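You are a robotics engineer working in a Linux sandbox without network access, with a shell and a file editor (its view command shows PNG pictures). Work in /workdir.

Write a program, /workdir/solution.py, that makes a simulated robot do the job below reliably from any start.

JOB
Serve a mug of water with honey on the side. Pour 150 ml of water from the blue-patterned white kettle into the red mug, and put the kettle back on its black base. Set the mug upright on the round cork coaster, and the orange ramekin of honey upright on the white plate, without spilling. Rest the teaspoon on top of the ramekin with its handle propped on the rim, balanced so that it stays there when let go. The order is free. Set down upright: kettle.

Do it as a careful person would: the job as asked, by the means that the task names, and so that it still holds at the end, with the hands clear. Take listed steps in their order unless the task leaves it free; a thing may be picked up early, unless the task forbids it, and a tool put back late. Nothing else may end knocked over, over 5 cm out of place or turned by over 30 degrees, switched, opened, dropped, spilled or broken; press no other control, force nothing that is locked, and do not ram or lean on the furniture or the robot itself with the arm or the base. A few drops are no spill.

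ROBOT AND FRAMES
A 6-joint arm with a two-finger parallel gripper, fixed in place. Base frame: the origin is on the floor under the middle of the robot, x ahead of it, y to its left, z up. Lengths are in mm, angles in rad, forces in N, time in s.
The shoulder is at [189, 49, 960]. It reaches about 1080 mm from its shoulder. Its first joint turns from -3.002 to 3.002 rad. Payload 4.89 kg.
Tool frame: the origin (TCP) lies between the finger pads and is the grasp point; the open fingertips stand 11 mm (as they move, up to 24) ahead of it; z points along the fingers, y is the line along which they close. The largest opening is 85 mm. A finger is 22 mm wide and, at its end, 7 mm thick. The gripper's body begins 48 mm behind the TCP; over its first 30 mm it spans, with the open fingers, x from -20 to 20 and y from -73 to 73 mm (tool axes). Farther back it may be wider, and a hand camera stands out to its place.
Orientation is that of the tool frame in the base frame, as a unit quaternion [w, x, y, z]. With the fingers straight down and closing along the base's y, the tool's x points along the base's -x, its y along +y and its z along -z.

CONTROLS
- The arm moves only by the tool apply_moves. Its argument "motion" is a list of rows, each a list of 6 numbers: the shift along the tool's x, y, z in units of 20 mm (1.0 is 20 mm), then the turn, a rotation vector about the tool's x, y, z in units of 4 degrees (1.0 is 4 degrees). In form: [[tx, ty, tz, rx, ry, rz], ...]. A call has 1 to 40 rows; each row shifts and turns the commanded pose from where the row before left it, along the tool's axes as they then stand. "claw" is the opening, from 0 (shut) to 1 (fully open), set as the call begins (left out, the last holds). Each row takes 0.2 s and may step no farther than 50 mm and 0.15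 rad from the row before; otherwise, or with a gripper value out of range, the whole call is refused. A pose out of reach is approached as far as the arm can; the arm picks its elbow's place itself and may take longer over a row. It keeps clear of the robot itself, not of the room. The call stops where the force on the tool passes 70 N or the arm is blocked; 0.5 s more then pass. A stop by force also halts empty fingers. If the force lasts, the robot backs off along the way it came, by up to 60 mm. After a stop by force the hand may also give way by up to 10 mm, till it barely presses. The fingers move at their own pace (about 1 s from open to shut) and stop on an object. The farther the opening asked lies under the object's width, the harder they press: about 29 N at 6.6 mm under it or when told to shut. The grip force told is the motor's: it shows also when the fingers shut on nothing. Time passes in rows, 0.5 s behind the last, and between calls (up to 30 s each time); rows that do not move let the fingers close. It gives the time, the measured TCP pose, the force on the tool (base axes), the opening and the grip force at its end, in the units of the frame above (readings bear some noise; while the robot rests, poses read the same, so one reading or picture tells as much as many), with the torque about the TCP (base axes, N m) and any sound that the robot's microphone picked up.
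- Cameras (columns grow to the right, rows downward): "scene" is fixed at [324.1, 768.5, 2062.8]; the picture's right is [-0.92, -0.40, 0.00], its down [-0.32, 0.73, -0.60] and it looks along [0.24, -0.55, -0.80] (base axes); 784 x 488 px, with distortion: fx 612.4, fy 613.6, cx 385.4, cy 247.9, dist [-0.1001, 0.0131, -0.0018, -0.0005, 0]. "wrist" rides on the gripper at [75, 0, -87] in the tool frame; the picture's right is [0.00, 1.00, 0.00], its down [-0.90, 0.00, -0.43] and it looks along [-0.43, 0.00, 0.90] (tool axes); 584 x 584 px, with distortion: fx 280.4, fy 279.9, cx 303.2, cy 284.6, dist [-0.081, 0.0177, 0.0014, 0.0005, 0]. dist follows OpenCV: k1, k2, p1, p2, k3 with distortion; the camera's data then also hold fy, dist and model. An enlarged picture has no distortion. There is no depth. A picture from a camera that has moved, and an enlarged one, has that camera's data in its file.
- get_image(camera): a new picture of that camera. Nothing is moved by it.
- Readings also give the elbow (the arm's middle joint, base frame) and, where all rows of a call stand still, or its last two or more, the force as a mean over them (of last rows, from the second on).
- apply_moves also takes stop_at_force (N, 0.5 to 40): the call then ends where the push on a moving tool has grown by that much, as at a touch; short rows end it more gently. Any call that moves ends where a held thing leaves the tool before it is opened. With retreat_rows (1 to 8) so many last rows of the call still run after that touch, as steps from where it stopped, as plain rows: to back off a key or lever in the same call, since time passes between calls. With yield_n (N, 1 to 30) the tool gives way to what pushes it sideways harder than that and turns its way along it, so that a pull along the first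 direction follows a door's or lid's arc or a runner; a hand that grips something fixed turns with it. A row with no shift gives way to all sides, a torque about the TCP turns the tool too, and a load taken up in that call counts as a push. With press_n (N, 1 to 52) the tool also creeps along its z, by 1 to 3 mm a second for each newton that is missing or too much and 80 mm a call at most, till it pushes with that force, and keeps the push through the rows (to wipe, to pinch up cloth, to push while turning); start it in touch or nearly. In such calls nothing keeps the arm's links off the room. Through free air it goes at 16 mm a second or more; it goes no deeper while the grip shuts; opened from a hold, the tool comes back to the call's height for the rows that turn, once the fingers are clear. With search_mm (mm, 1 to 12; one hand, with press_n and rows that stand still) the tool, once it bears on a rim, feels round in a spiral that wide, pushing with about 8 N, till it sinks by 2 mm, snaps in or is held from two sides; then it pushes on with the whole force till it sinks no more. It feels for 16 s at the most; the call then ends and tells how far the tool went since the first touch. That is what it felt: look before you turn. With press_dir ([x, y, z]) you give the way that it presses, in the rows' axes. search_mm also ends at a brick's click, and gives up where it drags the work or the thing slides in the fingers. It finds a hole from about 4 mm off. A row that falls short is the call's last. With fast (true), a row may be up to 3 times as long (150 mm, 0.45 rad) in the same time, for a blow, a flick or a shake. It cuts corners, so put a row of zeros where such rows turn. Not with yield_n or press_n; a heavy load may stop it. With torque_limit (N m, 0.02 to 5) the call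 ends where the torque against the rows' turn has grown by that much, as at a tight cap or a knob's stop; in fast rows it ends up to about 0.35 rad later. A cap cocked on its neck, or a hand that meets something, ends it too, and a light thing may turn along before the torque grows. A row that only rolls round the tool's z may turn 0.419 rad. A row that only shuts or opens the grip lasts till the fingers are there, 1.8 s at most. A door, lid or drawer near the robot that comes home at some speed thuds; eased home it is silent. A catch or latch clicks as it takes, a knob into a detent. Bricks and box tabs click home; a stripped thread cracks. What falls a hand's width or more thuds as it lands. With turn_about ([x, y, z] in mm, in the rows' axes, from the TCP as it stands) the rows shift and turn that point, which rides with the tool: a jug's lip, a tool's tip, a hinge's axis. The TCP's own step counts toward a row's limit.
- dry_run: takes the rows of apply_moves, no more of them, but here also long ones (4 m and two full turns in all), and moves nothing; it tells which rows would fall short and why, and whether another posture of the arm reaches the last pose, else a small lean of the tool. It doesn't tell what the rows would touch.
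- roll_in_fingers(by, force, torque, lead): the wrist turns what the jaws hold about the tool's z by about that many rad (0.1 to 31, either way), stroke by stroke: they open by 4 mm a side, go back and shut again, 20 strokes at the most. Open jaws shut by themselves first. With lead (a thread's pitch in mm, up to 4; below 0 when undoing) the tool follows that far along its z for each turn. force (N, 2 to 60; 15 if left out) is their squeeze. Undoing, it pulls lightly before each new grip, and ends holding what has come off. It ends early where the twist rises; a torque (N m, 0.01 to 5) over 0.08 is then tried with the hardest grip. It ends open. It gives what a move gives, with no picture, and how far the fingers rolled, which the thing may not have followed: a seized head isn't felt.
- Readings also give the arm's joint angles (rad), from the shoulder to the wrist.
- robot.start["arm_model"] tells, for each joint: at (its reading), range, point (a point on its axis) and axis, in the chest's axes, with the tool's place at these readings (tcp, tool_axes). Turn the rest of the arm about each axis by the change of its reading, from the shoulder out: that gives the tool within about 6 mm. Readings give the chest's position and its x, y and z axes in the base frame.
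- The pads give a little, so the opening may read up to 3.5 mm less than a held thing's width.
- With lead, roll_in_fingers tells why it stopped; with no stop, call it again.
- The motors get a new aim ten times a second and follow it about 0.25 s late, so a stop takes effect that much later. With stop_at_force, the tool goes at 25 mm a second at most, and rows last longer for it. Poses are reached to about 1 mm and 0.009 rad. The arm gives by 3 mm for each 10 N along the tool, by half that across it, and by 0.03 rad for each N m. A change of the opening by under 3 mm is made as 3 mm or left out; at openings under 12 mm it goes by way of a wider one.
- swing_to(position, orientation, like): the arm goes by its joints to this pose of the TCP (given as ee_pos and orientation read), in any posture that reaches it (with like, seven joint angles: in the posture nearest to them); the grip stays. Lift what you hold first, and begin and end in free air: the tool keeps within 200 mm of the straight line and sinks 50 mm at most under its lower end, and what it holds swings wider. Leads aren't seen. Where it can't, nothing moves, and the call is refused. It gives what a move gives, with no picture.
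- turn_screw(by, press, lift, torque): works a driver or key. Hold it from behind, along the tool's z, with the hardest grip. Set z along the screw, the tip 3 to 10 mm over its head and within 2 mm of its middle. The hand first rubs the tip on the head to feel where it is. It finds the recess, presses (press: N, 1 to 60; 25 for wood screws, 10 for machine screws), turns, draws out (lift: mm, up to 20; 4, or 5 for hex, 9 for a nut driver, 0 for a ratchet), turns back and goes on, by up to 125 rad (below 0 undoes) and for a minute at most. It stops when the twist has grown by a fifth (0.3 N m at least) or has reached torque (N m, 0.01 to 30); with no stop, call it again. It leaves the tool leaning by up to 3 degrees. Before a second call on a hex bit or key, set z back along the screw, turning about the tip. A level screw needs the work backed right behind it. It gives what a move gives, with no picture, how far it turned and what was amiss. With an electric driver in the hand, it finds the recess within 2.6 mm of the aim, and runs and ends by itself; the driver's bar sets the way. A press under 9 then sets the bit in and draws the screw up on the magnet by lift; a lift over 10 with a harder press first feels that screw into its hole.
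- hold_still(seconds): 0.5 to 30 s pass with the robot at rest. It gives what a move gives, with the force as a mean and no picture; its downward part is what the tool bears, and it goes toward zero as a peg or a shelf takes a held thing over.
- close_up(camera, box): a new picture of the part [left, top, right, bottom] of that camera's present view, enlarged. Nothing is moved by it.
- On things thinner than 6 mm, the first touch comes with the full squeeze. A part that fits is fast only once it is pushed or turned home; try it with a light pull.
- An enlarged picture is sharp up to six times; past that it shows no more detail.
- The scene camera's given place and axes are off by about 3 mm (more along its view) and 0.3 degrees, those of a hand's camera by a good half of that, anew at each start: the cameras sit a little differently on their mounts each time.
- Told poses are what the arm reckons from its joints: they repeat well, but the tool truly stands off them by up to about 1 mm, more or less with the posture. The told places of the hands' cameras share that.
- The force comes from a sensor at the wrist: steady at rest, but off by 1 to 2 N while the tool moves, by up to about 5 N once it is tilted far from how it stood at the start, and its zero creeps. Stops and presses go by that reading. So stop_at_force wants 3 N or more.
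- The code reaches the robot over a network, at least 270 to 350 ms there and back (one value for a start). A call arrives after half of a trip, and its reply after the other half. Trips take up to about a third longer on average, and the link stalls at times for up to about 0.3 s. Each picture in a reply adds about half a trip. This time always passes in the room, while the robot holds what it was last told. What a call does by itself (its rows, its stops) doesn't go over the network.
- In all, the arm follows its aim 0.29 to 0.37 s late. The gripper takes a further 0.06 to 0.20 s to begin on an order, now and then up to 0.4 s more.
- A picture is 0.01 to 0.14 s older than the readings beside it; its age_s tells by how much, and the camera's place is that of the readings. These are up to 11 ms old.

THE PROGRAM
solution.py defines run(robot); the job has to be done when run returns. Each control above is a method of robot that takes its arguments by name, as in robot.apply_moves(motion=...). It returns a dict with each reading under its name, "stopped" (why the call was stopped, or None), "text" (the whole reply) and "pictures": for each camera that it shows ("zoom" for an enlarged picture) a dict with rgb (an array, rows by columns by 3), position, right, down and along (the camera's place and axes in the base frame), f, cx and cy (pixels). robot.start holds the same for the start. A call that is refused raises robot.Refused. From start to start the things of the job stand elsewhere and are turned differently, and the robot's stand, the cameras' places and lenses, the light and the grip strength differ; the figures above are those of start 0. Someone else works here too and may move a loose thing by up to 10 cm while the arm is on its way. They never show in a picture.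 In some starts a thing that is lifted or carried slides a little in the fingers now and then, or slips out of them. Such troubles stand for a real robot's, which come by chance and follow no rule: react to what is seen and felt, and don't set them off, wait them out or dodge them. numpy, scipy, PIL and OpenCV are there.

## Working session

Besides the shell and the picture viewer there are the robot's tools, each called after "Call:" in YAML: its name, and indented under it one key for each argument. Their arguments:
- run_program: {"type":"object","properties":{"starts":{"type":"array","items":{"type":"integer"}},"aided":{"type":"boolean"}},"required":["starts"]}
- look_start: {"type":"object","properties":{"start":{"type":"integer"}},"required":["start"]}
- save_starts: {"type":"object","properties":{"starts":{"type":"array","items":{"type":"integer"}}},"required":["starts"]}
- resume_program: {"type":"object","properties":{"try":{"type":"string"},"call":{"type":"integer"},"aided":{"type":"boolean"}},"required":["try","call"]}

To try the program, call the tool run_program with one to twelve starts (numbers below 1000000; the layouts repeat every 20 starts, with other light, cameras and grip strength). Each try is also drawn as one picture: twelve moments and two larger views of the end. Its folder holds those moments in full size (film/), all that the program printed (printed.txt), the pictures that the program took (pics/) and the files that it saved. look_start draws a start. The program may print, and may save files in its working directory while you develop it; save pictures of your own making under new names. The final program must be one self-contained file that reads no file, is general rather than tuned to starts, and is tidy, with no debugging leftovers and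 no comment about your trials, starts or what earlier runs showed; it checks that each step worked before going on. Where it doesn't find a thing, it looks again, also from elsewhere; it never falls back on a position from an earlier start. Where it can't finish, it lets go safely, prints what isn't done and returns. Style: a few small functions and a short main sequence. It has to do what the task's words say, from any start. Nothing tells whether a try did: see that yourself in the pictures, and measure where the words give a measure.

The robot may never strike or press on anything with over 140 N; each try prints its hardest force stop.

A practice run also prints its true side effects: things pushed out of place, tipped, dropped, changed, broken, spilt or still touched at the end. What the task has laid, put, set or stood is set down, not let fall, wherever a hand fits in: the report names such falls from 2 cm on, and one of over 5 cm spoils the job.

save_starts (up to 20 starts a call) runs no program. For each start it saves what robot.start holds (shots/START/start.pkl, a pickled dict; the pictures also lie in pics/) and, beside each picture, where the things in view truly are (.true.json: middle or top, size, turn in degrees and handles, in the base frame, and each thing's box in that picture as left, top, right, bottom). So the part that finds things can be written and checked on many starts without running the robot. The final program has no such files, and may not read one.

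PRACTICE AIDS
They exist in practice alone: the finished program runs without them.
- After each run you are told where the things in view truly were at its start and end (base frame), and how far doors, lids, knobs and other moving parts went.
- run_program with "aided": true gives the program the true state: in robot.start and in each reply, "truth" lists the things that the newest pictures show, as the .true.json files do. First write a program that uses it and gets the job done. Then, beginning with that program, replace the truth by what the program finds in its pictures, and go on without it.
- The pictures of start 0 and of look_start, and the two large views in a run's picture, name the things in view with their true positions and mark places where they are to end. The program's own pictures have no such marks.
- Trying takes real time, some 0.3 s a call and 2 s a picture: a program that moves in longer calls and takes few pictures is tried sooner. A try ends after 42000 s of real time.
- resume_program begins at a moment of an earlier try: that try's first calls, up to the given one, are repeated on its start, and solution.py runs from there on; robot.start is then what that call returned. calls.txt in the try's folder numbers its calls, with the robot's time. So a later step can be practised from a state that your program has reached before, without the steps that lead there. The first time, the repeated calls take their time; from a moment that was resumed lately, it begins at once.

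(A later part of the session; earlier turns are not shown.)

```bash
cd /workdir; cat src/e_arm* src/f_find*
```

```text
# ---------------------------------------------------------------- the arm

JOINTS = [0, 1, 3, 4, 5, 6]
CAMERA = np.array([75, 0, -87])
HUB = shift(560, -50, 1130) @ spin("y", 180)

# The hand and the tall things as balls (x, y, z, radius).
HAND = np.array([(75, 0, -90, 28), (-45, 0, -105, 28), (0, 40, -55, 26), (0, -40, -55, 26)])
FINGERS = np.array([(0, 0, 2, 22)])
BALLS = {"mug": [(0, 0, 40, 42), (55, 0, 55, 30), *((*point, 22) for point in circle(20, 73, 6))],
         "ramekin": [(*point, 22) for point in circle(22, 20, 6)],
         "spoon": [(60, 0, 10, 10), (-60, 0, 10, 10)],
         "kettle": [(0, 0, 85, 88), (0, 0, 135, 80), (-95, 0, 110, 48), (95, 0, 75, 22), (120, 0, 160, 16),
                    *((*point, 26) for point in circle(62, 20, 12))]}

# The kitchen as boxes, from the kettle's base in its corner: x to the left wall, y away from the right one.
FAR = 3000
ROOM = np.array([((-415, -FAR, 0), (FAR, FAR, COUNTER)),        # left counter
                 ((-FAR, -FAR, 0), (FAR, 425, COUNTER)),        # right counter
                 ((225, -FAR, 0), (FAR, FAR, FAR)),             # left wall
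                 ((-FAR, -FAR, 0), (FAR, -205, FAR)),           # right wall
                 ((-380, -FAR, 1355), (FAR, 120, FAR)),         # wall cabinet
                 ((-FAR, -FAR, 1080), (-430, -120, FAR)),       # curtains
                 ((190, 110, 900), (FAR, 160, 1125)),           # plug and cord
                 ((-1050, -FAR, 900), (-880, 110, 1400))])      # tap


def balls_at(pose, balls):
    balls = np.array(balls, float)
    return np.c_[put(pose, balls[:, :3]), balls[:, 3]]


def routes(start, goal):
    """Ways from one pose to another: straight, along a level, or drawn in toward the robot."""
    yield [goal]
    low, high = sorted((start[2, 3], goal[2, 3]))
    for z in (high, low, high + 70, high + 140):
        yield [raised(pose, z - pose[2, 3]) for pose in (start, goal)] + [goal]
    inward = shift(*(FIRST_JOINT - (start + goal)[:2, 3] / 2) / 5, 0)
    yield [inward @ start, inward @ goal, goal]


class Arm:
    """The robot, with what it knows of the room and of the things in it."""

    def __init__(self, robot):
        self.robot = robot
        self.note(robot.start)
        self.zero, self.limits, self.points, self.axes = (
            np.array(robot.start["arm_model"][key])[JOINTS] for key in ("at", "range", "point", "axis"))
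        self.points = self.points + robot.start["chest position"]
        self.tool = self.pose
        self.room = None        # the frame of ROOM
        self.things = {}        # where each thing was last seen or put
        self.held = None        # the name of the thing in the hand
        self.in_hand = None     # its pose in the tool frame
        self.docked = True      # whether the kettle stands on its base
        self.brim = 65          # the kettle's tilt up to which no water runs out
        self.pours = 0          # how often it has poured

    def note(self, reading):
        w, x, y, z = reading["orientation"]
        self.pose = shift(*reading["ee_pos"])
        self.pose[:3, :3] = Rotation.from_quat([x, y, z, w]).as_matrix()
        self.joints = np.array(reading["joint angles"])[JOINTS]
        self.gripping = reading["finger_gap"] > 0.8 and reading["finger_force"] > 8
        self.stopped = reading["stopped"]

    def links(self, joints):
        """The tool's pose at these joint angles, and a point and the axis of each joint."""
        turns = Rotation.from_rotvec(self.axes * (joints - self.zero)[:, None]).as_matrix()
        pose, points, axes = np.eye(4), [], []
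        for point, axis, turn in zip(self.points, self.axes, turns):
            points.append(put(pose, point))
            axes.append(pose[:3, :3] @ axis)
            step = shift(*(point - turn @ point))
            step[:3, :3] = turn
            pose = pose @ step
        return pose @ self.tool, np.array(points), np.array(axes)

    def solve(self, goal, joints):
        """The nearby joint angles for a pose; None near a joint's limit or a singular posture."""
        for _ in range(12):
            pose, points, axes = self.links(joints)
            turn = Rotation.from_matrix(goal[:3, :3] @ pose[:3, :3].T).as_rotvec()
            error = np.r_[goal[:3, 3] - pose[:3, 3], 300 * turn]
            if norm(error) < 1:
                inside = (self.limits[:, 0] + 0.1 < joints).all() and (joints < self.limits[:, 1] - 0.1).all()
                return joints if inside and joints[2] > 0.3 and abs(np.sin(joints[4])) > 0.2 else None
            slopes = np.c_[np.cross(axes, pose[:3, 3] - points), 300 * axes].T
            joints = joints + np.clip(np.linalg.lstsq(slopes, error, rcond=None)[0], -0.4, 0.4)
        return None

    def gaps(self, joints, touching):
        """The least distance of the arm, with its load, from each part of the room and each tall thing."""
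        pose, (_, shoulder, elbow, wrist1, wrist2, _), axes = self.links(joints)
        side, wrist3 = axes[1], put(pose, [0, 0, -242])
        rods = [(shoulder, elbow + 131 * side, 58), (elbow + 140 * side, elbow, 65), (elbow, wrist1, 45),
                (wrist1 - 20 * side, wrist2, 46), (wrist2 + 25 * axes[4], wrist3, 46),
                (put(pose, [0, 0, -262]), put(pose, [0, 0, -90]), 46)]
        arm = np.vstack([np.linspace([*a, r], [*b, r], 6) for a, b, r in rods] + [balls_at(pose, HAND)])
        load = [balls_at(pose @ self.in_hand, BALLS[self.held])] if self.held else []
        own = np.vstack([arm, balls_at(pose, FINGERS), *load])[:, None]
        inside = put(inv(self.room), own[..., :3])
        room = norm(inside - np.clip(inside, ROOM[:, 0], ROOM[:, 1]), axis=2) - own[..., 3]
        room[len(arm):, :2] = np.inf    # fingers and load may come down to the counter
        gaps = list(room.min(axis=0))
        for name in self.things.keys() & BALLS.keys() - {self.held, touching}:
            other = balls_at(self.things[name], BALLS[name])
            gaps.append((norm(own[..., :3] - other[:, :3], axis=2) - own[..., 3] - other[:, 3]).min())
        return np.array(gaps)

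    def risk(self, route, then, touching):
        """How much closer than 20 mm to things a route and the poses after it come; endless if it is barred."""
        joints, worst = self.joints, 0
        least = min(6, self.gaps(joints, None)[:len(ROOM)].min() - 2)
        for poses, spared in (([self.pose, *route], None), ([route[-1], *then], touching)):
            for pose in in_steps(poses, 40, 10):
                joints = self.solve(pose, joints)
                gaps = None if joints is None else self.gaps(joints, spared)
                if gaps is None or gaps[:len(ROOM)].min() < least:
                    return np.inf
                worst = max(worst, norm(np.maximum(20 - gaps, 0)))
        return worst

    def travel(self, options, touching=None, speed=200, **extra):
        """Go by a clear route to the first pose of one of the options, and return that option.

        An option is a list of poses to be taken in turn. Earlier options are preferred.
        """
        best = (np.inf,)
        for rank, (goal, *then) in enumerate(options):
            for detour, route in enumerate(routes(self.pose, goal)):
                if 0.1 * rank + detour < best[0]:
                    cost = self.risk(route, then, touching) + 0.1 * rank + detour
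                    best = min(best, (cost, route, [goal, *then]), key=lambda choice: choice[0])
        if best[0] > 35:
            raise Trouble("there is no clear way")
        self.move(*best[1], speed=speed, **extra)
        return best[2]

    def rows(self, poses, speed, turn):
        """The rows that go straight through the poses at so many mm and degrees a second."""
        way = [self.pose, *in_steps([self.pose, *poses], speed / 5, turn / 5)]
        steps = [inv(a) @ b for a, b in zip(way, way[1:])]
        return np.array([[*step[:3, 3] / 20, *Rotation.from_matrix(step[:3, :3]).as_rotvec(degrees=True) / 4]
                         for step in steps]).tolist()

    def move(self, *poses, speed=100, turn=30, gap=None, touch=None):
        """Go through the poses, or till a touch of so many N."""
        rows = self.rows(poses, speed, turn)
        options = ({} if gap is None else {"claw": gap / 85}) | ({"stop_at_force": touch} if touch else {})
        for first in range(0, len(rows), 40):
            self.note(self.robot.apply_moves(motion=rows[first:first + 40], **options))
            if self.stopped:
                break
        if not touch and (self.stopped or norm(self.pose[:3, 3] - poses[-1][:3, 3]) > 12):
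            raise Trouble(f"the arm fell short: {self.stopped}")

    def grip(self, gap):
        self.note(self.robot.apply_moves(motion=[[0] * 6] * 4, claw=gap / 85))

    def swing(self, joints):
        """Change the arm's posture, in free air."""
        pose = self.links(joints)[0]
        x, y, z, w = Rotation.from_matrix(pose[:3, :3]).as_quat().tolist()
        self.note(self.robot.swing_to(position=pose[:3, 3].tolist(), orientation=[w, x, y, z],
                                      like=np.insert(joints, 2, 0).tolist()))

    def weigh(self, seconds):
        """Rest for a while; the mean load on the wrist in g."""
        reading = self.robot.hold_still(seconds=seconds)
        self.note(reading)
        return -102 * reading["mean force"][2]

    def look(self, camera="wrist"):
        return View(self.robot.get_image(camera=camera)["pictures"][camera], self.robot)


# ---------------------------------------------------------------- finding things

LEAST_SCORE = {"mug": 0.3, "ramekin": 0.25, "coaster": 0.25, "plate": 0.3, "base": 0.3}

# Places, from the kettle's corner, over which the hand's camera covers the counter.
SWEEP = [(x, y) for y in (-160, 100) for x in (-580, -460, -340, -680, -220)] \
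    + [(-640, -400), (-480, -400), (-500, 370), (-300, 370)]


def spot_spoon(view, near, reach):
    """The spoon mirrors its surroundings and looks much like the fork, so it is sought in enlarged parts of a view."""
    offsets, reach = ((-70, 70), 70) if reach > 70 else ((0,), reach)
    for x, y in product(offsets, offsets):
        middle = near[:3, 3] + (x, y, 0)
        pose, score = best_spoon(view.enlarged(middle, reach + 65), middle, reach, 1.5, range(0, 360, 3))
        if score > 0.2:
            yaws = bearing(pose[:, 0]) + np.arange(-4, 4.1, 0.5)
            pose, score = best_spoon(view.enlarged(pose[:3, 3], 75), pose[:3, 3], 5, 0.5, yaws)
            if score > (0.55 if reach > 25 else 0.45):
                return pose
    return None


def spot(view, name, near, reach):
    """The thing's pose within reach of a place, if the picture shows it there."""
    if name == "spoon":
        return spot_spoon(view, near, reach)
    pose, _ = best_circle(view, name, near[:3, 3], reach, 1.5)
    pose, score = best_circle(view, name, pose[:3, 3], 5, 0.5)
    if score < LEAST_SCORE[name]:
        return None
    return pose @ spin("z", mug_turn(view, pose)) if name == "mug" else pose


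def look_at(arm, name, near, slant=8):
    """Bring the hand's camera over a thing's place, so many degrees off the vertical, and take a picture."""
    top = shift(*near[:3, 3]) @ shift(0, 0, SIZE[name][1])
    arm.travel([top @ spin("z", outward(top) + turn) @ spin("y", 180 - slant - pitch) @ shift(0, 0, -distance)
                @ spin("y", 8) @ shift(*-CAMERA)]
               for pitch, distance, turn in product((0, 20, 40), (290, 230), (0, 40, -40)))
    return arm.look()


def scene_guess(view, name):
    return best_circle(view, name, np.array([680, 0, COUNTER]), 480, 2)[0]


def places_to_look(arm, name):
    """Where the thing was last seen, where the scene camera has it, and then everywhere."""
    if name in arm.things:
        yield arm.things[name]
    if name in OUTLINE:
        yield scene_guess(arm.look("scene"), name)
    for x, y in SWEEP:
        yield shift(*arm.room[:2, 3] + (x, y) + np.random.uniform(-15, 15, 2), COUNTER)


def find(arm, name):
    for near in places_to_look(arm, name):
        pose = spot(look_at(arm, name, near), name, near, 140)
        if pose is not None and apart(pose, near) > 50:
            pose = spot(look_at(arm, name, pose), name, pose, 30)
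        if pose is not None:
            arm.things[name] = pose
            return pose
    raise Trouble(f"the {name} is not to be seen")


def standing(kettle):
    """The nearest pose in which the kettle is upright, at the height of its base or of the counter."""
    height = SEAT["base"] * (kettle[2, 3] > COUNTER + SEAT["base"] / 2)
    return shift(*kettle[:2, 3], COUNTER + height) @ spin("z", bearing(kettle[:, 0]))


def spot_kettle(arm):
    """The kettle's pose, if the hand's camera shows its pattern and its handle."""
    view = arm.look()
    ray = bluest_ray(view)
    view = view.enlarged(view.eye + 500 * ray, 170)
    kettle = best_kettle(view, [standing(shift(*(view.eye + distance * ray))) @ spin("z", turn)
                                for distance, turn in product(range(400, 800, 50), (0, 12, 24))])
    if kettle is None:
        return None
    turns = [kettle @ spin("z", turn) for turn in range(0, 360, 36)]
    turns = [pose for pose in turns if pose[:3, 0] @ ray > -0.7]
    *_, (second, _), (best, pose) = sorted(((handle_seen(view, pose), pose) for pose in turns), key=lambda p: p[0])
    return standing(pose) if best > max(0.3, 1.25 * second) else None


def find_kettle(arm):
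    for y, turn in ((0, 0), (200, -20), (-150, 15), (0, 45), (0, -45)):
        pose = shift(0, y, 0) @ HUB @ spin("z", -turn) @ spin("y", -60)
        if arm.room is None:
            arm.move(pose, speed=200, gap=30)
        else:
            arm.travel([[pose]])
        kettle = spot_kettle(arm)
        if kettle is not None:
            arm.things["kettle"] = kettle
            return kettle
    raise Trouble("the kettle is not to be seen")
```

```bash
cd /workdir; cat src/h_pour* src/z_main*
```

```text
# ---------------------------------------------------------------- the kettle
# It hangs from its handle like a pendulum, so the fingers stay level, and the camera tells how it sits in them.

PAST_KETTLE = np.array([-0.534, 0.413, 0.738])      # a line of sight of the hand's camera that stays free
POUR_HEADINGS = (105, 90, 120, 75, 135, 60, 45)
FOOT, MIDDLE = (0, 0, 0), (0, 0, 90)
CARRY_TILT = 20
ML_PER_DEGREE = 21.6    # what tilting lets out, once the water is at the spout's lip


def turn_wrist(arm, level):
    """Take the posture for a level hand, or that for a hand that points down."""
    if (arm.joints[4] < 0) != level:
        down = arm.solve(HUB, arm.zero)
        flipped = np.r_[down[:3], down[3] - np.pi / 2, -0.5, 0.8]
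        arm.travel([[arm.links(down if level else flipped)[0]]])
        arm.swing(flipped if level else down)


def level_hand(heading, roll, dip=0):
    """A hand that comes from the left of a kettle with this heading of its spout."""
    return spin("z", heading) @ spin("x", dip) @ spin("y", roll) @ spin("x", 90) @ spin("z", 180)


def heading_of(hand):
    return bearing(hand[:, 2]) + 90


def pitch_of(kettle):
    return bearing([kettle[2, 2], -kettle[2, 0]])


def holding(arm, point, place, heading, tilt):
    """The hand's pose that tilts the kettle so far, with one of its points at a place.

    Near upright, the kettle swings aside like a door; the fingers then dip or rise to bring it back.
    """
    up = arm.in_hand[:3, 2]
    dip = np.clip(-np.degrees(up[2] + 0.12 * arm.in_hand[2, 0]), -9, 9) * ramp(tilt, 45, 20)
    hand = level_hand(heading, bearing([-up[1], up[0]]) + tilt, dip)
    return shift(*(place - put(hand @ arm.in_hand, point))) @ hand


def track(arm):
    """Look how the kettle sits in the hand, for it swings and turns in the fingers."""
    view, pivot = arm.look(), inv(arm.in_hand)[:3, 3]
    for swings in ((0, 8, -8), (18, -18, 30, -30)):
        guesses = [nudged(arm.pose @ arm.in_hand, pivot, (0, 0, 0, lean * swing, tilt, swing))
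                   for tilt, swing, lean in product((0, -12, 12, -24, 24), swings, (0.2, 1))]
        kettle = best_kettle(view, guesses, pivot, (2, 2, 4, 6, 8, 6))
        if kettle is not None and arm.gripping:
            kettle = sharpened(view, kettle, pivot) if pitch_of(kettle) > 50 else kettle
            arm.in_hand = inv(arm.pose) @ kettle
            return kettle
    raise Trouble("the kettle is not in the hand")


def carry_kettle(arm, options, touching=None):
    """Travel with the kettle, let the arm settle under its weight, and look at it."""
    way = arm.travel(options, touching, speed=90, turn=15)
    arm.weigh(2)
    track(arm)
    return way


def way_to_lift(kettle, askew):
    """The hand's poses before the handle, astride it, with the kettle off its base, and above that.

    A hand that is askew also dips at first, so that the kettle hangs straight once it has swung into line.
    """
    grip, level = (kettle @ shift(-122, 0, 116) @ level_hand(askew, 55, dip) @ shift(0, 0, -6)
                   for dip in (0.45 * askew, 0))
    return [grip @ shift(0, 0, -90), grip, raised(grip, 22), raised(level, 45)]


def take_kettle(arm):
    """Lift the kettle with one finger through its handle, as square to it as the arm's reach allows."""
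    before = find_kettle(arm)
    turn_wrist(arm, level=True)
    way = arm.travel((way_to_lift(before, askew) for askew in range(0, 20, 2)),
                     touching="kettle", gap=OPEN["kettle"][0])
    kettle = best_kettle(arm.look(), [before])
    if kettle is None or apart(kettle, before) > 25:
        raise Trouble("the kettle has moved")
    kettle = standing(kettle)
    _, grip, *lift = kettle @ inv(before) @ way
    arm.things.setdefault("base", raised(kettle, -SEAT["base"]))
    arm.held, arm.in_hand = "kettle", inv(grip) @ kettle
    arm.move(grip @ shift(0, 0, -45))
    arm.move(grip, touch=8)
    if arm.stopped:
        raise Trouble("the fingers did not get astride the kettle's handle")
    arm.grip(0)
    arm.docked = False
    arm.move(*lift, speed=20, turn=6)
    away = put(track(arm), MIDDLE) + (-130, 0, 65)
    arm.move(holding(arm, MIDDLE, away, heading_of(grip) + 15, CARRY_TILT), speed=70, turn=15)
    track(arm)


def peek(arm, name, headings):
    """Look past the held kettle whether a thing is still in its place, and follow it if it is not."""
    def hand_for(heading):
        hand = holding(arm, FOOT, np.zeros(3), heading, CARRY_TILT)
        ray, top = hand[:3, :3] @ PAST_KETTLE, put(before, (0, 0, SIZE[name][1]))
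        return shift(*(top + ray * (COUNTER + 350 - top[2]) / ray[2] - put(hand, CAMERA))) @ hand

    for _ in range(3):
        before = arm.things[name]
        carry_kettle(arm, ([hand_for(heading)] for heading in headings))
        now = spot(arm.look(), name, before, 130)
        if now is None or apart(now, before) < 10:
            return now is not None
        arm.things[name] = shift(*(now - before)[:3, 3]) @ before
    return False


def pouring(arm, heading, tilt):
    """The hand's pose for the tilted kettle, with its spout as low over the mug as its body allows."""
    height = 93 + np.interp(tilt, [20, 45, 55, 62, 70, 75], [190, 135, 80, 32, 16, 12])
    place = arm.things["mug"][:3, 3] + put(spin("z", heading), (-17, 0, height))
    return holding(arm, SPOUT, place, heading, tilt)


def tilt_over_mug(arm):
    """Bring the spout over the mug and tilt till the water is nearly at its lip; the spout's heading."""
    if not peek(arm, "mug", POUR_HEADINGS):
        raise Trouble("the mug is not in its place")
    start, *_ = carry_kettle(arm, ([pouring(arm, heading, tilt) for tilt in (CARRY_TILT, 45, 62, 80, 105)]
                                   for heading in POUR_HEADINGS), touching="mug")
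    heading, tilt, dry = heading_of(start), CARRY_TILT, arm.brim - 3
    for _ in range(20):
        arm.move(pouring(arm, heading, min(tilt + (18 if tilt < 35 else 9), dry)), speed=70, turn=15)
        tilt = pitch_of(track(arm))
        if tilt > dry - 2:
            break
    mug, seen = best_circle(arm.look("scene"), "mug", arm.things["mug"][:3, 3], 110, 1.5)
    if seen > 0.5 and apart(mug, arm.things["mug"]) > 28:
        raise Trouble("the mug has moved")
    return heading


def pour(arm, aim):
    """Tilt on to so many degrees; or, with no aim, till the kettle is felt to lose some water.

    The scale's zero jumps with every move, so only the loss of weight at rest is of use.
    """
    heading, lost, most = tilt_over_mug(arm), 0, aim or 100
    for _ in range(12):
        arm.move(pouring(arm, heading, min(arm.brim + 3.2, most)), speed=70, turn=15)
        load = arm.weigh(0.5)
        tilt = pitch_of(track(arm))
        lost = max(0, lost + load - arm.weigh(1))
        arm.brim = max(arm.brim, tilt)
        if tilt > most - 0.2 or (lost > 14 and not aim):
            break
    arm.weigh(9)
    arm.brim = pitch_of(track(arm))
    arm.pours += 1


def tilt_back(arm, tilt, rise):
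    """Tilt the kettle back around its middle, lifted by so much, till it is seen to lean no more than asked."""
    kettle = arm.pose @ arm.in_hand
    middle = put(kettle, MIDDLE) + (0, 0, rise)
    for _ in range(9):
        if pitch_of(kettle) < 1.2 * tilt + 3:
            return
        aim = max(tilt - 2, pitch_of(kettle) - 25)
        arm.move(holding(arm, MIDDLE, middle, heading_of(arm.pose), aim), speed=90, turn=20)
        kettle = track(arm)


def return_kettle(arm):
    """Carry the kettle back tilted, for upright it swings easily; right it over its base and set it down."""
    tilt_back(arm, CARRY_TILT, 20)
    turn = bearing(arm.things["base"][:, 0])
    peek(arm, "base", turn + np.array([50, 65, 35, 80]))
    home = put(arm.things["base"], (0, 0, SEAT["base"]))
    over, *_ = carry_kettle(arm, ([holding(arm, MIDDLE, home + MIDDLE + offset, turn + askew, tilt)
                                   for offset, tilt in (((-70, 0, 60), CARRY_TILT), ((0, 0, 40), 0), (0, 0))]
                                  for askew in range(0, 25, 4)))
    tilt_back(arm, 0, 0)
    for _ in range(5):
        arm.move(holding(arm, FOOT, home + (0, 0, 20), heading_of(over), 0), speed=40, turn=10)
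        kettle = track(arm)
        if norm(kettle[:2, 3] - home[:2]) < 2.5 and abs(pitch_of(kettle)) < 1.5:
            break
    set_down(arm, shift(*(home - kettle[:3, 3])) @ arm.pose, force=10)
    kettle = best_kettle(arm.look(), [standing(kettle)])
    if kettle is None or tilt_of(kettle) > 2.5 or norm(kettle[:3, 3] - home) > 8:
        raise Trouble("the kettle does not stand on its base")
    arm.docked = True
    turn_wrist(arm, level=False)


def measure(arm):
    """Look into the mug from the side; how many ml it holds, or 0 if too few to see."""
    mug = arm.things["mug"]
    view = look_at(arm, "mug", mug, slant=32).enlarged(put(mug, (0, 0, 70)), 65)
    mug = spot(view, "mug", mug, 8)
    if mug is None:
        raise Trouble("the mug has moved")
    return water_in(view, mug)


def serve_water(arm):
    """Pour a little, look at the level in the mug, and make up for what is missing."""
    if not arm.docked:
        take_kettle(arm)
        return_kettle(arm)
    bring_mug(arm)
    aim = None
    for _ in range(6):
        water = measure(arm)
        print(f"The mug holds {water:.0f} ml")
        if water > WANTED_ML - 9:
            return
        if water:
            needed = arm.brim + (WANTED_ML - 5 - water) / ML_PER_DEGREE     # rather short, as no pour can be undone
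            aim = (needed + (aim or needed)) / 2
        elif aim or arm.pours > 2:
            raise Trouble("no water is to be seen in the mug")
        take_kettle(arm)
        pour(arm, aim)
        return_kettle(arm)
    raise Trouble("the mug does not fill")


# ---------------------------------------------------------------- the job

def let_go(arm):
    """Put back whatever is in the hand, and draw the hand away."""
    if arm.held == "kettle" and arm.gripping:
        return_kettle(arm)
    elif arm.held and arm.gripping:
        down = arm.things[arm.held] @ inv(arm.in_hand)
        arm.travel([[raised(down, CARRY_HEIGHT[arm.held])]], speed=120)
        set_down(arm, down)
    elif arm.held:
        arm.things[arm.held] = shift(*(arm.pose @ arm.in_hand)[:2, 3], COUNTER)
        release(arm)
    turn_wrist(arm, level=False)


def put_down_here(arm):
    set_down(arm, raised(arm.pose, COUNTER - (arm.pose @ arm.in_hand)[2, 3]), force=10)


def works(arm, step, *names):
    try:
        step(arm, *names)
    except (Trouble, ValueError, arm.robot.Refused) as trouble:
        print(f"Trouble: {trouble}")
        return False
    return True


def attempt(arm, step, *names):
    """Do a step, freeing the hand and starting anew if it goes wrong; whether it got done."""
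    for _ in range(4):
        if works(arm, step, *names):
            return True
        if not any(works(arm, let_go) for _ in range(3)) and arm.held and not works(arm, put_down_here):
            break
    return False


def survey(arm):
    view = View(arm.robot.start["pictures"]["scene"])
    arm.things = {name: scene_guess(view, name) for name in ("mug", "ramekin", "coaster", "plate")}
    arm.room = shift(*find_kettle(arm)[:2, 3], 0) @ spin("z", 45)
    find(arm, "mug")


def withdraw(arm):
    arm.travel([[HUB]])


def run(robot):
    arm = Arm(robot)
    if not attempt(arm, survey):
        print("Not done: the whole job")
        return
    attempt(arm, serve, "ramekin", "plate")
    done = {"water in the mug, kettle on its base": not arm.held and attempt(arm, serve_water)}
    for name, support in (("mug", "coaster"), ("ramekin", "plate"), ("spoon", "ramekin")):
        done[f"{name} on the {support}"] = not arm.held and attempt(arm, serve, name, support)
    attempt(arm, withdraw)
    print("Done" if all(done.values()) else "Not done: " + "; ".join(part for part in done if not done[part]))
```

```bash
cd /workdir; cat src/g_carry* src/d_kettle*; cat src/c_spoon*; cat dev/build.py; cat dev/log.py
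```

```text
# ---------------------------------------------------------------- carrying the mug, the ramekin and the spoon

TURNS = (0, 30, -30, 60, -60, 85, -85)      # of the hand, from straight away from the robot
CARRY_HEIGHT = {"mug": 35, "ramekin": 43, "spoon": 66}
# How wide the fingers open for each thing, and how far they draw back to be clear of it.
OPEN = {"mug": (30, 55), "ramekin": (30, 45), "spoon": (20, 45), "kettle": (54, 70)}
RIM = {"mug": (38.3, 79, 0), "ramekin": (39.5, 41.5, 15)}       # radius and height of the pinch, lean of the wall
SPOON_SEAT = shift(-10.5, 0, 0)     # on the ramekin: the bowl on one side of the rim, the handle on the other


def grips(name, thing, pitches):
    """Poses of the hand astride a rim, away from any handle, or astride the spoon's neck."""
    if name == "spoon":
        ahead = np.cos(np.radians(bearing(thing[:, 0]) - outward(thing))) > 0
        for pitch, turn in product(pitches[:2], (0, 180) if ahead else (180, 0)):
            yield thing @ shift(16, 0, pitch / 5) @ spin("z", turn) @ spin("y", 180 - pitch) @ shift(0, 0, -25)
        return
    radius, height, lean = RIM[name]
    for pitch, turn, side in product(pitches, TURNS, (1, -1)):
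        pinch = shift(*thing[:3, 3]) @ spin("z", outward(thing) + turn) @ shift(0, side * radius, height + pitch / 9)
        if name != "mug" or (inv(thing) @ pinch)[0, 3] < 5:
            yield pinch @ spin("x", -side * lean) @ spin("y", 180 - pitch) @ shift(0, 0, -10)


def pick_up(arm, name, bound_for):
    """Take a thing from above; with the hand leaning where it is to go far out, or under the curtains."""
    thing = find(arm, name)
    leaning = norm(bound_for[:2, 3] - FIRST_JOINT) > 830 or (inv(arm.room) @ bound_for)[1, 3] < -50
    pitches = (0, 20, 35, 45, 55)[int(leaning):]
    _, grip = arm.travel(([raised(grip, 52), grip] for grip in grips(name, thing, pitches)), touching=name, gap=30)
    now = spot(arm.look(), name, thing, 6)
    if now is None:
        raise Trouble(f"the {name} has moved")
    change = now @ inv(thing) if name == "spoon" else shift(*(now - thing)[:3, 3])
    arm.things[name], arm.held, arm.in_hand = change @ thing, name, inv(grip) @ thing
    if name == "spoon":
        arm.move(raised(change @ grip, 10), touch=5, gap=20)
        arm.move(raised(change @ grip, -8), speed=8, touch=4)
        arm.move(raised(arm.pose, 2))
    else:
        arm.move(raised(change @ grip, 35))
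        arm.move(change @ grip, touch=6)
    if norm((inv(change @ grip) @ arm.pose)[:3, 3]) > 5:
        raise Trouble(f"the fingers did not get astride the {name}")
    arm.grip(0)
    arm.in_hand = inv(arm.pose) @ arm.things[name]
    arm.move(raised(arm.pose, COUNTER + CARRY_HEIGHT[name] - thing[2, 3]), speed=40)
    if not arm.gripping:
        raise Trouble(f"the {name} is not in the hand")


def ways_down(arm, place):
    """For each turn of the hand, its poses over a place and with the held thing standing there."""
    own_turn = bearing(-inv(arm.in_hand)[:, 0])
    for turn in TURNS:
        seat = SPOON_SEAT if arm.held == "spoon" else np.eye(4)
        down = shift(*place[:3, 3]) @ spin("z", outward(place) + turn - own_turn) @ seat @ inv(arm.in_hand)
        yield [raised(down, COUNTER + CARRY_HEIGHT[arm.held] - place[2, 3]), down]


def beside(arm, hand, place, part):
    """The hand's pose, shifted level by part of the way after which the camera sees a place past the held thing."""
    ray = hand[:3, :3] @ [-0.1, -arm.in_hand[1, 3] / 130, 1]
    eye = put(hand, CAMERA)
    return shift(*part * (place[:3, 3] - eye - ray * (place[2, 3] - eye[2]) / ray[2])) @ hand


def carry_to(arm, support):
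    """Carry the held thing over its support, following that by sight; the pose in which to set it down."""
    rise = 0
    for _ in range(5):
        before = arm.things[support]
        place = raised(before, SEAT[support])
        options = ([beside(arm, raised(over, rise), place, part), over, down]
                   for part, (over, down) in product((1, 0.5, 0), ways_down(arm, place)))
        _, over, down = arm.travel(options, touching=support, speed=120)
        now = spot(arm.look(), support, before, 10 if rise == 0 else 130)
        if now is not None and apart(now, before) < 15:
            arm.things[support], change = now, shift(*(now - before)[:3, 3])
            arm.move(change @ over)
            return change @ down
        arm.things[support], rise = (before, rise + 70) if now is None else (now, 0)
    raise Trouble(f"the {support} is not to be seen")


def set_down(arm, down, force=4):
    """Lower the held thing till it is borne, and let go."""
    arm.move(raised(down, -10), speed=6 if arm.held == "spoon" else 12, touch=force)
    if not (arm.stopped and arm.gripping):
        raise Trouble(f"the {arm.held} was not felt to land")
    arm.things[arm.held] = down @ arm.in_hand
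    release(arm)


def release(arm):
    gap, back = OPEN[arm.held]
    arm.grip(gap)
    arm.held = None
    arm.move(arm.pose @ shift(0, 0, -back), speed=70)


def lies_on(arm, name, support):
    """Look whether the thing is in its place on the support."""
    view = look_at(arm, support, arm.things[support], slant=30 if support == "coaster" else 8)
    under = spot(view, support, arm.things[support], 12)
    thing = None if under is None else spot(view, name, raised(under, SEAT[support]), 25)
    if thing is None:
        return False
    arm.things[name], arm.things[support] = thing, under
    return apart(thing @ inv(SPOON_SEAT) if name == "spoon" else thing, under) < 10


def serve(arm, name, support):
    """Put a thing on its support, unless it is there."""
    if name in arm.things and apart(arm.things[name], arm.things[support]) < 30 and lies_on(arm, name, support):
        return
    pick_up(arm, name, find(arm, support))
    set_down(arm, carry_to(arm, support))
    if not lies_on(arm, name, support):
        raise Trouble(f"the {name} is not on the {support}")


def bring_mug(arm):
    """Stand the mug on a free part of the counter where the arm has room to pour."""
    others = [(find(arm, "coaster"), 48), (arm.things["ramekin"], 80), (arm.things["plate"], 125)]
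    sites = [arm.room @ shift(x, y, COUNTER) for x, y in ((0, 470), (50, 500), (70, 430), (-50, 430), (40, 590))]
    site = max(sites, key=lambda site: min(70, *(apart(site, other) - radius for other, radius in others)))
    if apart(find(arm, "mug"), site) > 50:
        pick_up(arm, "mug", site)
        set_down(arm, arm.travel(ways_down(arm, site), speed=120)[1])
        if apart(find(arm, "mug"), site) > 50:
            raise Trouble("the mug is not where it was put")


# The kettle is a cone with three rows of ten blue diamonds. Its handle's middle line, as (x, z):
HANDLE = np.array([(-94, 160), (-109, 155), (-123, 133), (-127, 107), (-122, 84), (-113, 64), (-97, 53)])
DIAMOND = np.array([26.9j, 13.9 + 2j, 8.5 - 10.6j, -15.2j])
SPOUT = np.array([125, 0, 168])


def bluest_ray(view):
    """The ray to the part of a picture that is richest in fine blue lines."""
    rg, gb, light = np.moveaxis(cv2.GaussianBlur(view.colour, (0, 0), 1), -1, 0)
    blue = cv2.morphologyEx(np.maximum(-rg - gb, 0), cv2.MORPH_TOPHAT, np.ones((11, 11)))
    blue = cv2.GaussianBlur(ramp(blue, 0.08, 0.2) * (light > -1.2), (0, 0), 20)
    return view.rays(np.argwhere(blue == blue.max())[:1, ::-1])[0]


def coloured_rays(view):
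    """Rays to an even sample of the deep blue pixels, of the pale ones beside them, and of all pale ones."""
    rg, gb, light = np.moveaxis(cv2.GaussianBlur(view.colour, (0, 0), 0.7), -1, 0)
    blue = (rg + gb < -0.4) & (rg < -0.12) & (light > -2)
    pale = (rg + gb > -0.15) & (light > -0.9)
    pale[int(0.8 * len(pale)):] = False     # the gripper has pale pins
    beside = pale & (cv2.dilate(blue.astype(np.uint8), np.ones((7, 7))) > 0)
    drawn = np.random.default_rng(0).random(blue.shape) < min(500 / (blue.sum() + 1), 0.3)
    return [view.rays(np.argwhere(drawn & kind)[:, ::-1]) for kind in (blue, beside, pale)]


def off_pattern(kettle, eye, rays):
    """How far each ray misses the blue pattern of a kettle in this pose; below zero inside it."""
    start, rays = put(inv(kettle), eye), rays @ kettle[:3, :3]
    radius, slope = 81.1 - 0.075 * start[2], -0.075 * rays[:, 2]
    a = rays[:, 0] ** 2 + rays[:, 1] ** 2 - slope ** 2
    b = rays[:, :2] @ start[:2] - radius * slope
    c = start[:2] @ start[:2] - radius ** 2
    x, y, z = (start + rays * ((-b - np.sqrt(np.maximum(b * b - a * c, 0))) / a)[:, None]).T
    around = np.degrees(np.arctan2(y, x))
    spot = 1.27 * np.abs((around + [[0], [18], [0]]) % 36 - 18) + 1j * (z - [[41], [89.1], [137.2]])
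    miss = np.abs(spot) - 4.5
    for corner, side in zip(DIAMOND, np.diff(DIAMOND)):
        miss = np.minimum(miss, np.abs(spot - corner - side * np.clip(((spot - corner) / side).real, 0, 1)) - 1.6)
    miss = miss.min(axis=0)
    miss = np.maximum(miss, 2 * ramp(z, 148, 152) - 2)      # the top row lacks its tips
    facing = np.clip(-(x * rays[:, 0] + y * rays[:, 1]) / np.hypot(x, y), 0.3, 1)
    return miss * facing + np.maximum(np.hypot(x, y) - 81.1 + 0.075 * z, 0)


def best_kettle(view, guesses, pivot=(0, 0, 90), doubt=(20, 20, 10, 3, 3, 8)):
    """The kettle's pose, fitted from the best of the guesses; None if the pattern is not seen.

    The doubt is how far a guess may be off: in mm along the kettle's axes, and in degrees around them at the pivot.
    """
    middle = put(guesses[0], [0, 0, 90]) - view.eye
    blue, beside, pale = (rays[norm(np.cross(rays, middle), axis=1) < 140] for rays in coloured_rays(view))
    if len(blue) < 60:
        return None

    def misfit(x, guess, scale, others):
        miss = off_pattern(nudged(guess, pivot, x * doubt), view.eye, np.vstack([blue, others]))
        miss = np.maximum(np.r_[miss[:len(blue)], -miss[len(blue):]] + 0.3, 0)
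        return np.r_[np.sqrt(np.log1p((miss / scale) ** 2) * 200 / len(blue)), x]

    def fitted(guess):
        x = np.zeros(6)
        for scale, others in ((6, beside[:0]), (1.5, beside)):
            x = least_squares(misfit, x, args=(guess, scale, others), ftol=1e-3).x
        return nudged(guess, pivot, x * doubt)

    def agreement(kettle):
        """High if the blue lies on the pattern, and nothing pale does."""
        right = np.sum(off_pattern(kettle, view.eye, blue) < 0.7)
        return right / (len(blue) + np.sum(off_pattern(kettle, view.eye, pale) < -0.3))

    kettle = max(map(fitted, guesses), key=agreement)
    return kettle if agreement(kettle) > 0.5 else None


def sharpened(view, kettle, pivot):
    """The kettle's pose to a tenth of a degree, from the edges of its pattern in a close view."""
    rg, gb, light = np.moveaxis(cv2.GaussianBlur(view.colour, (0, 0), 0.7), -1, 0)
    level = rg + gb + 0.35
    slope = np.dstack(np.gradient(level)[::-1])
    steep = norm(slope, axis=2)
    by_pale = cv2.dilate(((level > 0.2) & (light > -0.9)).astype(np.uint8), np.ones((5, 5))) > 0
    edge = (np.abs(level) < steep / 2) & (steep > 0.08) & by_pale & (light > -1.6)
    rays = view.rays(np.argwhere(edge)[:, ::-1] - slope[edge] * (level[edge] / steep[edge] ** 2)[:, None])
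    rays = rays[np.abs(off_pattern(kettle, view.eye, rays)) < 2]

    def misfit(x):
        return np.r_[off_pattern(nudged(kettle, pivot, x[:6]), view.eye, rays) + x[6], x / 30]

    x = np.zeros(7)     # the nudge, and how much wider the blur makes the lines
    for scale in (0.6, 0.25):
        x = least_squares(misfit, x, loss="cauchy", f_scale=scale, ftol=1e-5).x
    return nudged(kettle, pivot, x[:6])


def handle_seen(view, kettle):
    """How much of the handle's outline is seen where a kettle in this pose has it."""
    line = np.insert(HANDLE, 1, 0, axis=1)
    line = put(kettle, np.concatenate([np.linspace(a, b, 4, endpoint=False) for a, b in zip(line, line[1:])]))
    across = np.cross(np.gradient(line, axis=0), line - view.eye)
    across /= norm(across, axis=1, keepdims=True)
    light = view.sample(line[:, None] + across[:, None] * np.arange(-14, 15)[:, None], 1)[2]
    slope = np.diff(np.nan_to_num(light), axis=1)
    edges = np.abs((slope / (np.abs(slope) + 0.02)).mean(axis=0))
    return np.minimum(edges[:11], edges[15:26]).max()
def edge_map(view, near, z, cells, grain):
    """Sharp edges in a level plane, as complex numbers of twice their direction."""
    fine = int(round(grain / 0.5))
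    light = view.from_above(near, z, cells * fine, 0.5)[2]
    slope = np.nan_to_num(np.dstack(np.gradient(cv2.GaussianBlur(light, (0, 0), 0.6))))
    slope = (slope - cv2.GaussianBlur(slope, (0, 0), 8)) @ [1j, 1]
    edges = slope ** 2 / (np.abs(slope) ** 2 + 0.015 ** 2)
    edges = cv2.GaussianBlur(np.dstack([edges.real, edges.imag]), (0, 0), 0.4 + 0.5 * fine)
    return edges[::fine, ::fine] @ np.array([1, 1j], np.complex64)


def spoon_outline():
    """The sides of the handle and the quarters of the bowl, as their height, their points and the way these face."""
    x = np.linspace(-64, 4, 10)
    lines = [(2.3, x + 1j * np.interp(x, [-66, 6], [5.7, 2.9]), -np.ones(10))]
    for angles in np.linspace(0.15, 1.0, 6), np.linspace(1.3, 2.75, 7):
        facing = np.exp(2j * np.arctan2(19.3 * np.sin(angles), 13.3 * np.cos(angles)))
        lines.append((7.5, 50 + 19.3 * np.cos(angles) + 13.3j * np.sin(angles), facing))
    return lines + [(z, points.conj(), facing.conj()) for z, points, facing in lines]


def best_spoon(view, near, reach, grain, yaws):
    """The pose in which all parts of the spoon's outline meet edges, and how well they do."""
    cells, border = int(reach / grain), int(75 / grain)
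    width = 2 * cells + 1
    maps = {z: edge_map(view, near, near[2] + z, cells + border, grain) for z in (2.3, 7.5)}

    def match(z, points, facing, turn):
        corners = np.round(points * turn / grain) + border * (1 + 1j)
        weights = np.conj(facing * turn ** 2).astype(np.complex64)
        total = sum(maps[z][int(c.imag):, int(c.real):][:width, :width] * w for c, w in zip(corners, weights))
        return np.maximum(total.real / len(points), 0.02)

    best = (-1, 0, 0, 0)
    for yaw in yaws:
        score = np.prod([match(*line, np.exp(1j * np.radians(yaw))) for line in spoon_outline()], axis=0) ** (1 / 6)
        best = max(best, (score.max(), *np.unravel_index(score.argmax(), score.shape), yaw))
    score, row, column, yaw = best
    return shift(*(near + grain * np.array([column - cells, row - cells, 0]))) @ spin("z", yaw), score
import sys,glob
src=''.join(open(f).read() for f in sorted(glob.glob('/workdir/src/*.py')))
for extra in sys.argv[1:]: src+='\n\n'+open(extra).read()
open('/workdir/solution.py','w').write(src); print(len(src.split('\n')),'lines')
# ======== development wrapper ========
import time as _time; _T0 = _time.time()
import pickle as _pk, sys as _sys, traceback as _tb
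np.set_printoptions(suppress=True, precision=1, linewidth=220)
_L = {"calls": [], "t": 0.0, "truth": {}, "states": {}, "views": [], "arm": None}
_NAME = {'mug': 'mug', 'ramekin': 'ramekin', 'coaster': 'cork coaster', 'plate': 'side plate', 'spoon': 'teaspoon', 'kettle': 'ceramic kettle', 'base': 'kettle base'}
_F = open("log.txt", "w")
def _p(*a): _print("%3d %5.1f" % (len(_L["calls"]), _L["t"]), *a, file=_F, flush=True)
_print = print
def print(*a): _p(*a); _print(*a)
def _truth(r):
    t = r.get("truth")
    if t is not None and r.get("pictures"):
        t = t["things"] if isinstance(t, dict) else t
        _L["truth"] = {x["name"]: x for x in t}
class _Robot:
    def __init__(s, robot): s.r = robot; s.start = robot.start; s.Refused = robot.Refused; _truth(s.start)
    def __getattr__(s, name):
        def call(**kw):
            a = _L["arm"]
            if a is not None: _L["states"][len(_L["calls"])] = {k: (dict(v) if k == "things" else v) for k, v in a.__dict__.items() if k != "robot"}
            r = getattr(s.r, name)(**kw); _L["t"] = r.get("time", _L["t"]); _truth(r)
            _L["calls"].append((name, kw, {k: ({c: {x: y for x, y in p.items() if x != "rgb"} for c, p in v.items()} if k == "pictures" else v) for k, v in r.items()}))
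            snd = [l for l in r["text"].split("\n") if "sound" in l or "hear" in l]
            if r.get("stopped") or snd or "stop_at_force" in kw or kw.get("claw") == 0:
                _p("   ", name, "STOP" if r.get("stopped") else "", str(r.get("stopped"))[:150], r.get("ee_pos"), "F", r.get("force"), "gap", r.get("finger_gap"), r.get("finger_force"), snd)
            return r
        return call
def _tr(name, pose):
    t = _L["truth"].get(_NAME.get(name))
    if t is None or pose is None: return "" if t is None else "truth %s" % t["centre"]
    if name == "kettle": return "err c %s h %s tilt %s" % (put(pose, [-6.5, 0, 89]) - t["centre"], put(pose, [-125.6, 0, 115]) - t["handles"][0], t["tilt"])
    c = np.array(t["centre"], float); c[2] = t["foot_top_z"][0]; yaw = t["yaw"] + 90 * (name == "spoon")
    if name == "mug": c[:2] -= 19.5 * np.array([np.cos(np.radians(yaw)), np.sin(np.radians(yaw))])
    return "err %s" % (pose[:3, 3] - c) + (" dyaw %.1f" % ((bearing(pose[:, 0]) - yaw + 180) % 360 - 180) if name in ("mug", "spoon") else "") + " tilt %s" % t["tilt"]
def _wrap(name, show, owner=None):
    f = getattr(owner, name) if owner else globals()[name]
    def g(*a, **k):
        out = f(*a, **k); show(out, *a, **k); return out
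    setattr(owner, name, g) if owner else globals().__setitem__(name, g)
def _enter(name):
    f = globals()[name]
    def g(*a, **k):
        _p("==", name, "wall %d" % (_time.time() - _T0), [x if isinstance(x, str) else round(float(x), 1) for x in a[1:] if isinstance(x, (str, float, int))]); return f(*a, **k)
    globals()[name] = g
_wrap("best_circle", lambda o, *a: _L.__setitem__("score", o[1])); _wrap("best_spoon", lambda o, *a: (_L.__setitem__("score", o[1]), _p("   spoon", a[2], "%.2f" % o[1], _tr("spoon", o[0]))))
def _spot(o, view, name, near, reach):
    _L["views"].append((len(_L["calls"]), name, near, reach, view.grey, o, _L["score"]))
    _p("spot", name, reach, "score %.2f" % _L["score"], None if o is None else o[:3, 3], _tr(name, o))
_wrap("spot", _spot)
def _kettle(o, view, guesses, *more):
    a = _L["arm"]
    if o is None: return _p("kettle None", len(coloured_rays(view)[0]), _tr("kettle", None))
    h = inv(o) @ a.pose; rays, _, pale = coloured_rays(view)
    _p("kettle", o[:3, 3], "tilt %.1f pitch %.1f beta %.1f" % (tilt_of(o), pitch_of(o), (bearing(o[:, 1]) - 90) % 360), "tcp", h[:3, 3], "phi %.1f psi %.1f lean %.1f" % (np.degrees(np.arctan2(h[2, 0], -h[2, 1])), bearing(h[:, 2]) + 90, -np.degrees(np.arcsin(h[2, 2]))),
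       "gap", _L["gap"], "agree %.2f" % (np.sum(off_pattern(o, view.eye, rays) < .7) / (len(rays) + np.sum(off_pattern(o, view.eye, pale[norm(np.cross(pale, put(o, [0, 0, 90]) - view.eye), axis=1) < 140]) < -.3))), _tr("kettle", o))
_wrap("best_kettle", _kettle)
_wrap("note", lambda o, a, r: _L.update(gap=r["finger_gap"], arm=a if hasattr(a, "in_hand") else _L["arm"]), Arm)
_wrap("water_in", lambda o, v, m: _p("WATER %.1f" % o, "view %.1f" % np.degrees(np.arcsin((v.eye[2] - m[2, 3] - 93) / norm(v.eye - put(m, [0, 0, 93]))))))
_wrap("weigh", lambda o, a, s: _p("      load %.1f" % o, "roll %.2f" % bearing([-a.pose[2, 1], a.pose[2, 0]])), Arm)
_wrap("sharpened", lambda o, v, k, p: _p("sharp pitch %.2f side %.1f" % (pitch_of(o), np.degrees(np.arcsin(o[2, 1]))), _tr("kettle", o)))
_wrap("pour", lambda o, a, w: _p("BRIM %.2f" % a.brim))
_wrap("spot_kettle", lambda o, a: _p("spot_kettle", None if o is None else (o[:3, 3], round(bearing(o[:, 0]), 1))))
_wrap("lies_on", lambda o, a, n, s: _p("lies_on", n, s, o))
for _n in ("serve", "pick_up", "carry_to", "set_down", "bring_mug", "take_kettle", "peek", "measure", "pour", "tilt_over_mug", "tilt_back", "return_kettle"): _enter(_n)
_run = run
def run(robot):
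    try: globals().get("_main", _run)(_Robot(robot))
    except Exception: print(_tb.format_exc())
    _L.pop("arm"); _pk.dump(_L, open("log.pkl", "wb"))
```

```bash
cd /workdir; ls runs/025; ls runs/025/* | head -40; cat tmp/h9.py; cat tmp/p1.py
```

```text
import pickle,sys,glob,numpy as np
exec(''.join(open(f).read() for f in sorted(glob.glob('src/*.py'))))
np.set_printoptions(suppress=True,precision=1,linewidth=200)
for want in ('base','mug'):
  for r in sorted(glob.glob('runs/02[35]*/log.pkl')):
    L=pickle.load(open(r,'rb')); row=[]; ref=None
    for n,name,near,reach,grey,o,score in L['views']:
        if name!=want or reach!=130: continue
        if want=='mug' or ref is None or '023' in r: ref=near
        p=next(iter(L['calls'][n-1][2]['pictures'].values())); eye=np.array(p['position']); d=put(ref,(0,0,SIZE[name][1]))-eye
        el=np.degrees(np.arctan2(-d[2],norm(d[:2]))); u=d[:2]/norm(d[:2])
        if o is None: row.append('el%.0f None %.2f'%(el,score)); continue
        e=(o-ref)[:2,3]; row.append('el%.0f %+.0f/%+.0f (%.2f)'%(el,e@u,u[0]*e[1]-u[1]*e[0],score))
    print(want,r[5:18],' | '.join(row))
import pickle,glob,json,sys,numpy as np
def files(run):
    """call number (log) -> picture file"""
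    L=pickle.load(open(run+'/log.pkl','rb')); fs=sorted(f for f in glob.glob(run+'/pics/*.png') if not f.split('/')[-1].startswith('000'))
    J=[json.load(open(f[:-3]+'json')) for f in fs]; out={}; j=0
    for i,(name,kw,r) in enumerate(L['calls']):
        if name in('get_image','close_up'):
            p=next(iter(r['pictures'].values())); k=j
            while k<len(fs) and not (np.allclose(J[k]['position'],p['position'],atol=.2) and abs(J[k]['f']-p['f'])<.5 and np.allclose(J[k]['along'],p['along'],atol=2e-3) and abs(J[k]['cx']-p['cx'])<.5): k+=1
            if k<len(fs): out[i+1]=fs[k]; j=k+1
    return out
if __name__=='__main__':
    F=files(sys.argv[1]); print(*[F[int(n)] for n in sys.argv[2:]])ls: cannot access 'runs/025': No such file or directory
ls: cannot access 'runs/025/*': No such file or directory
```

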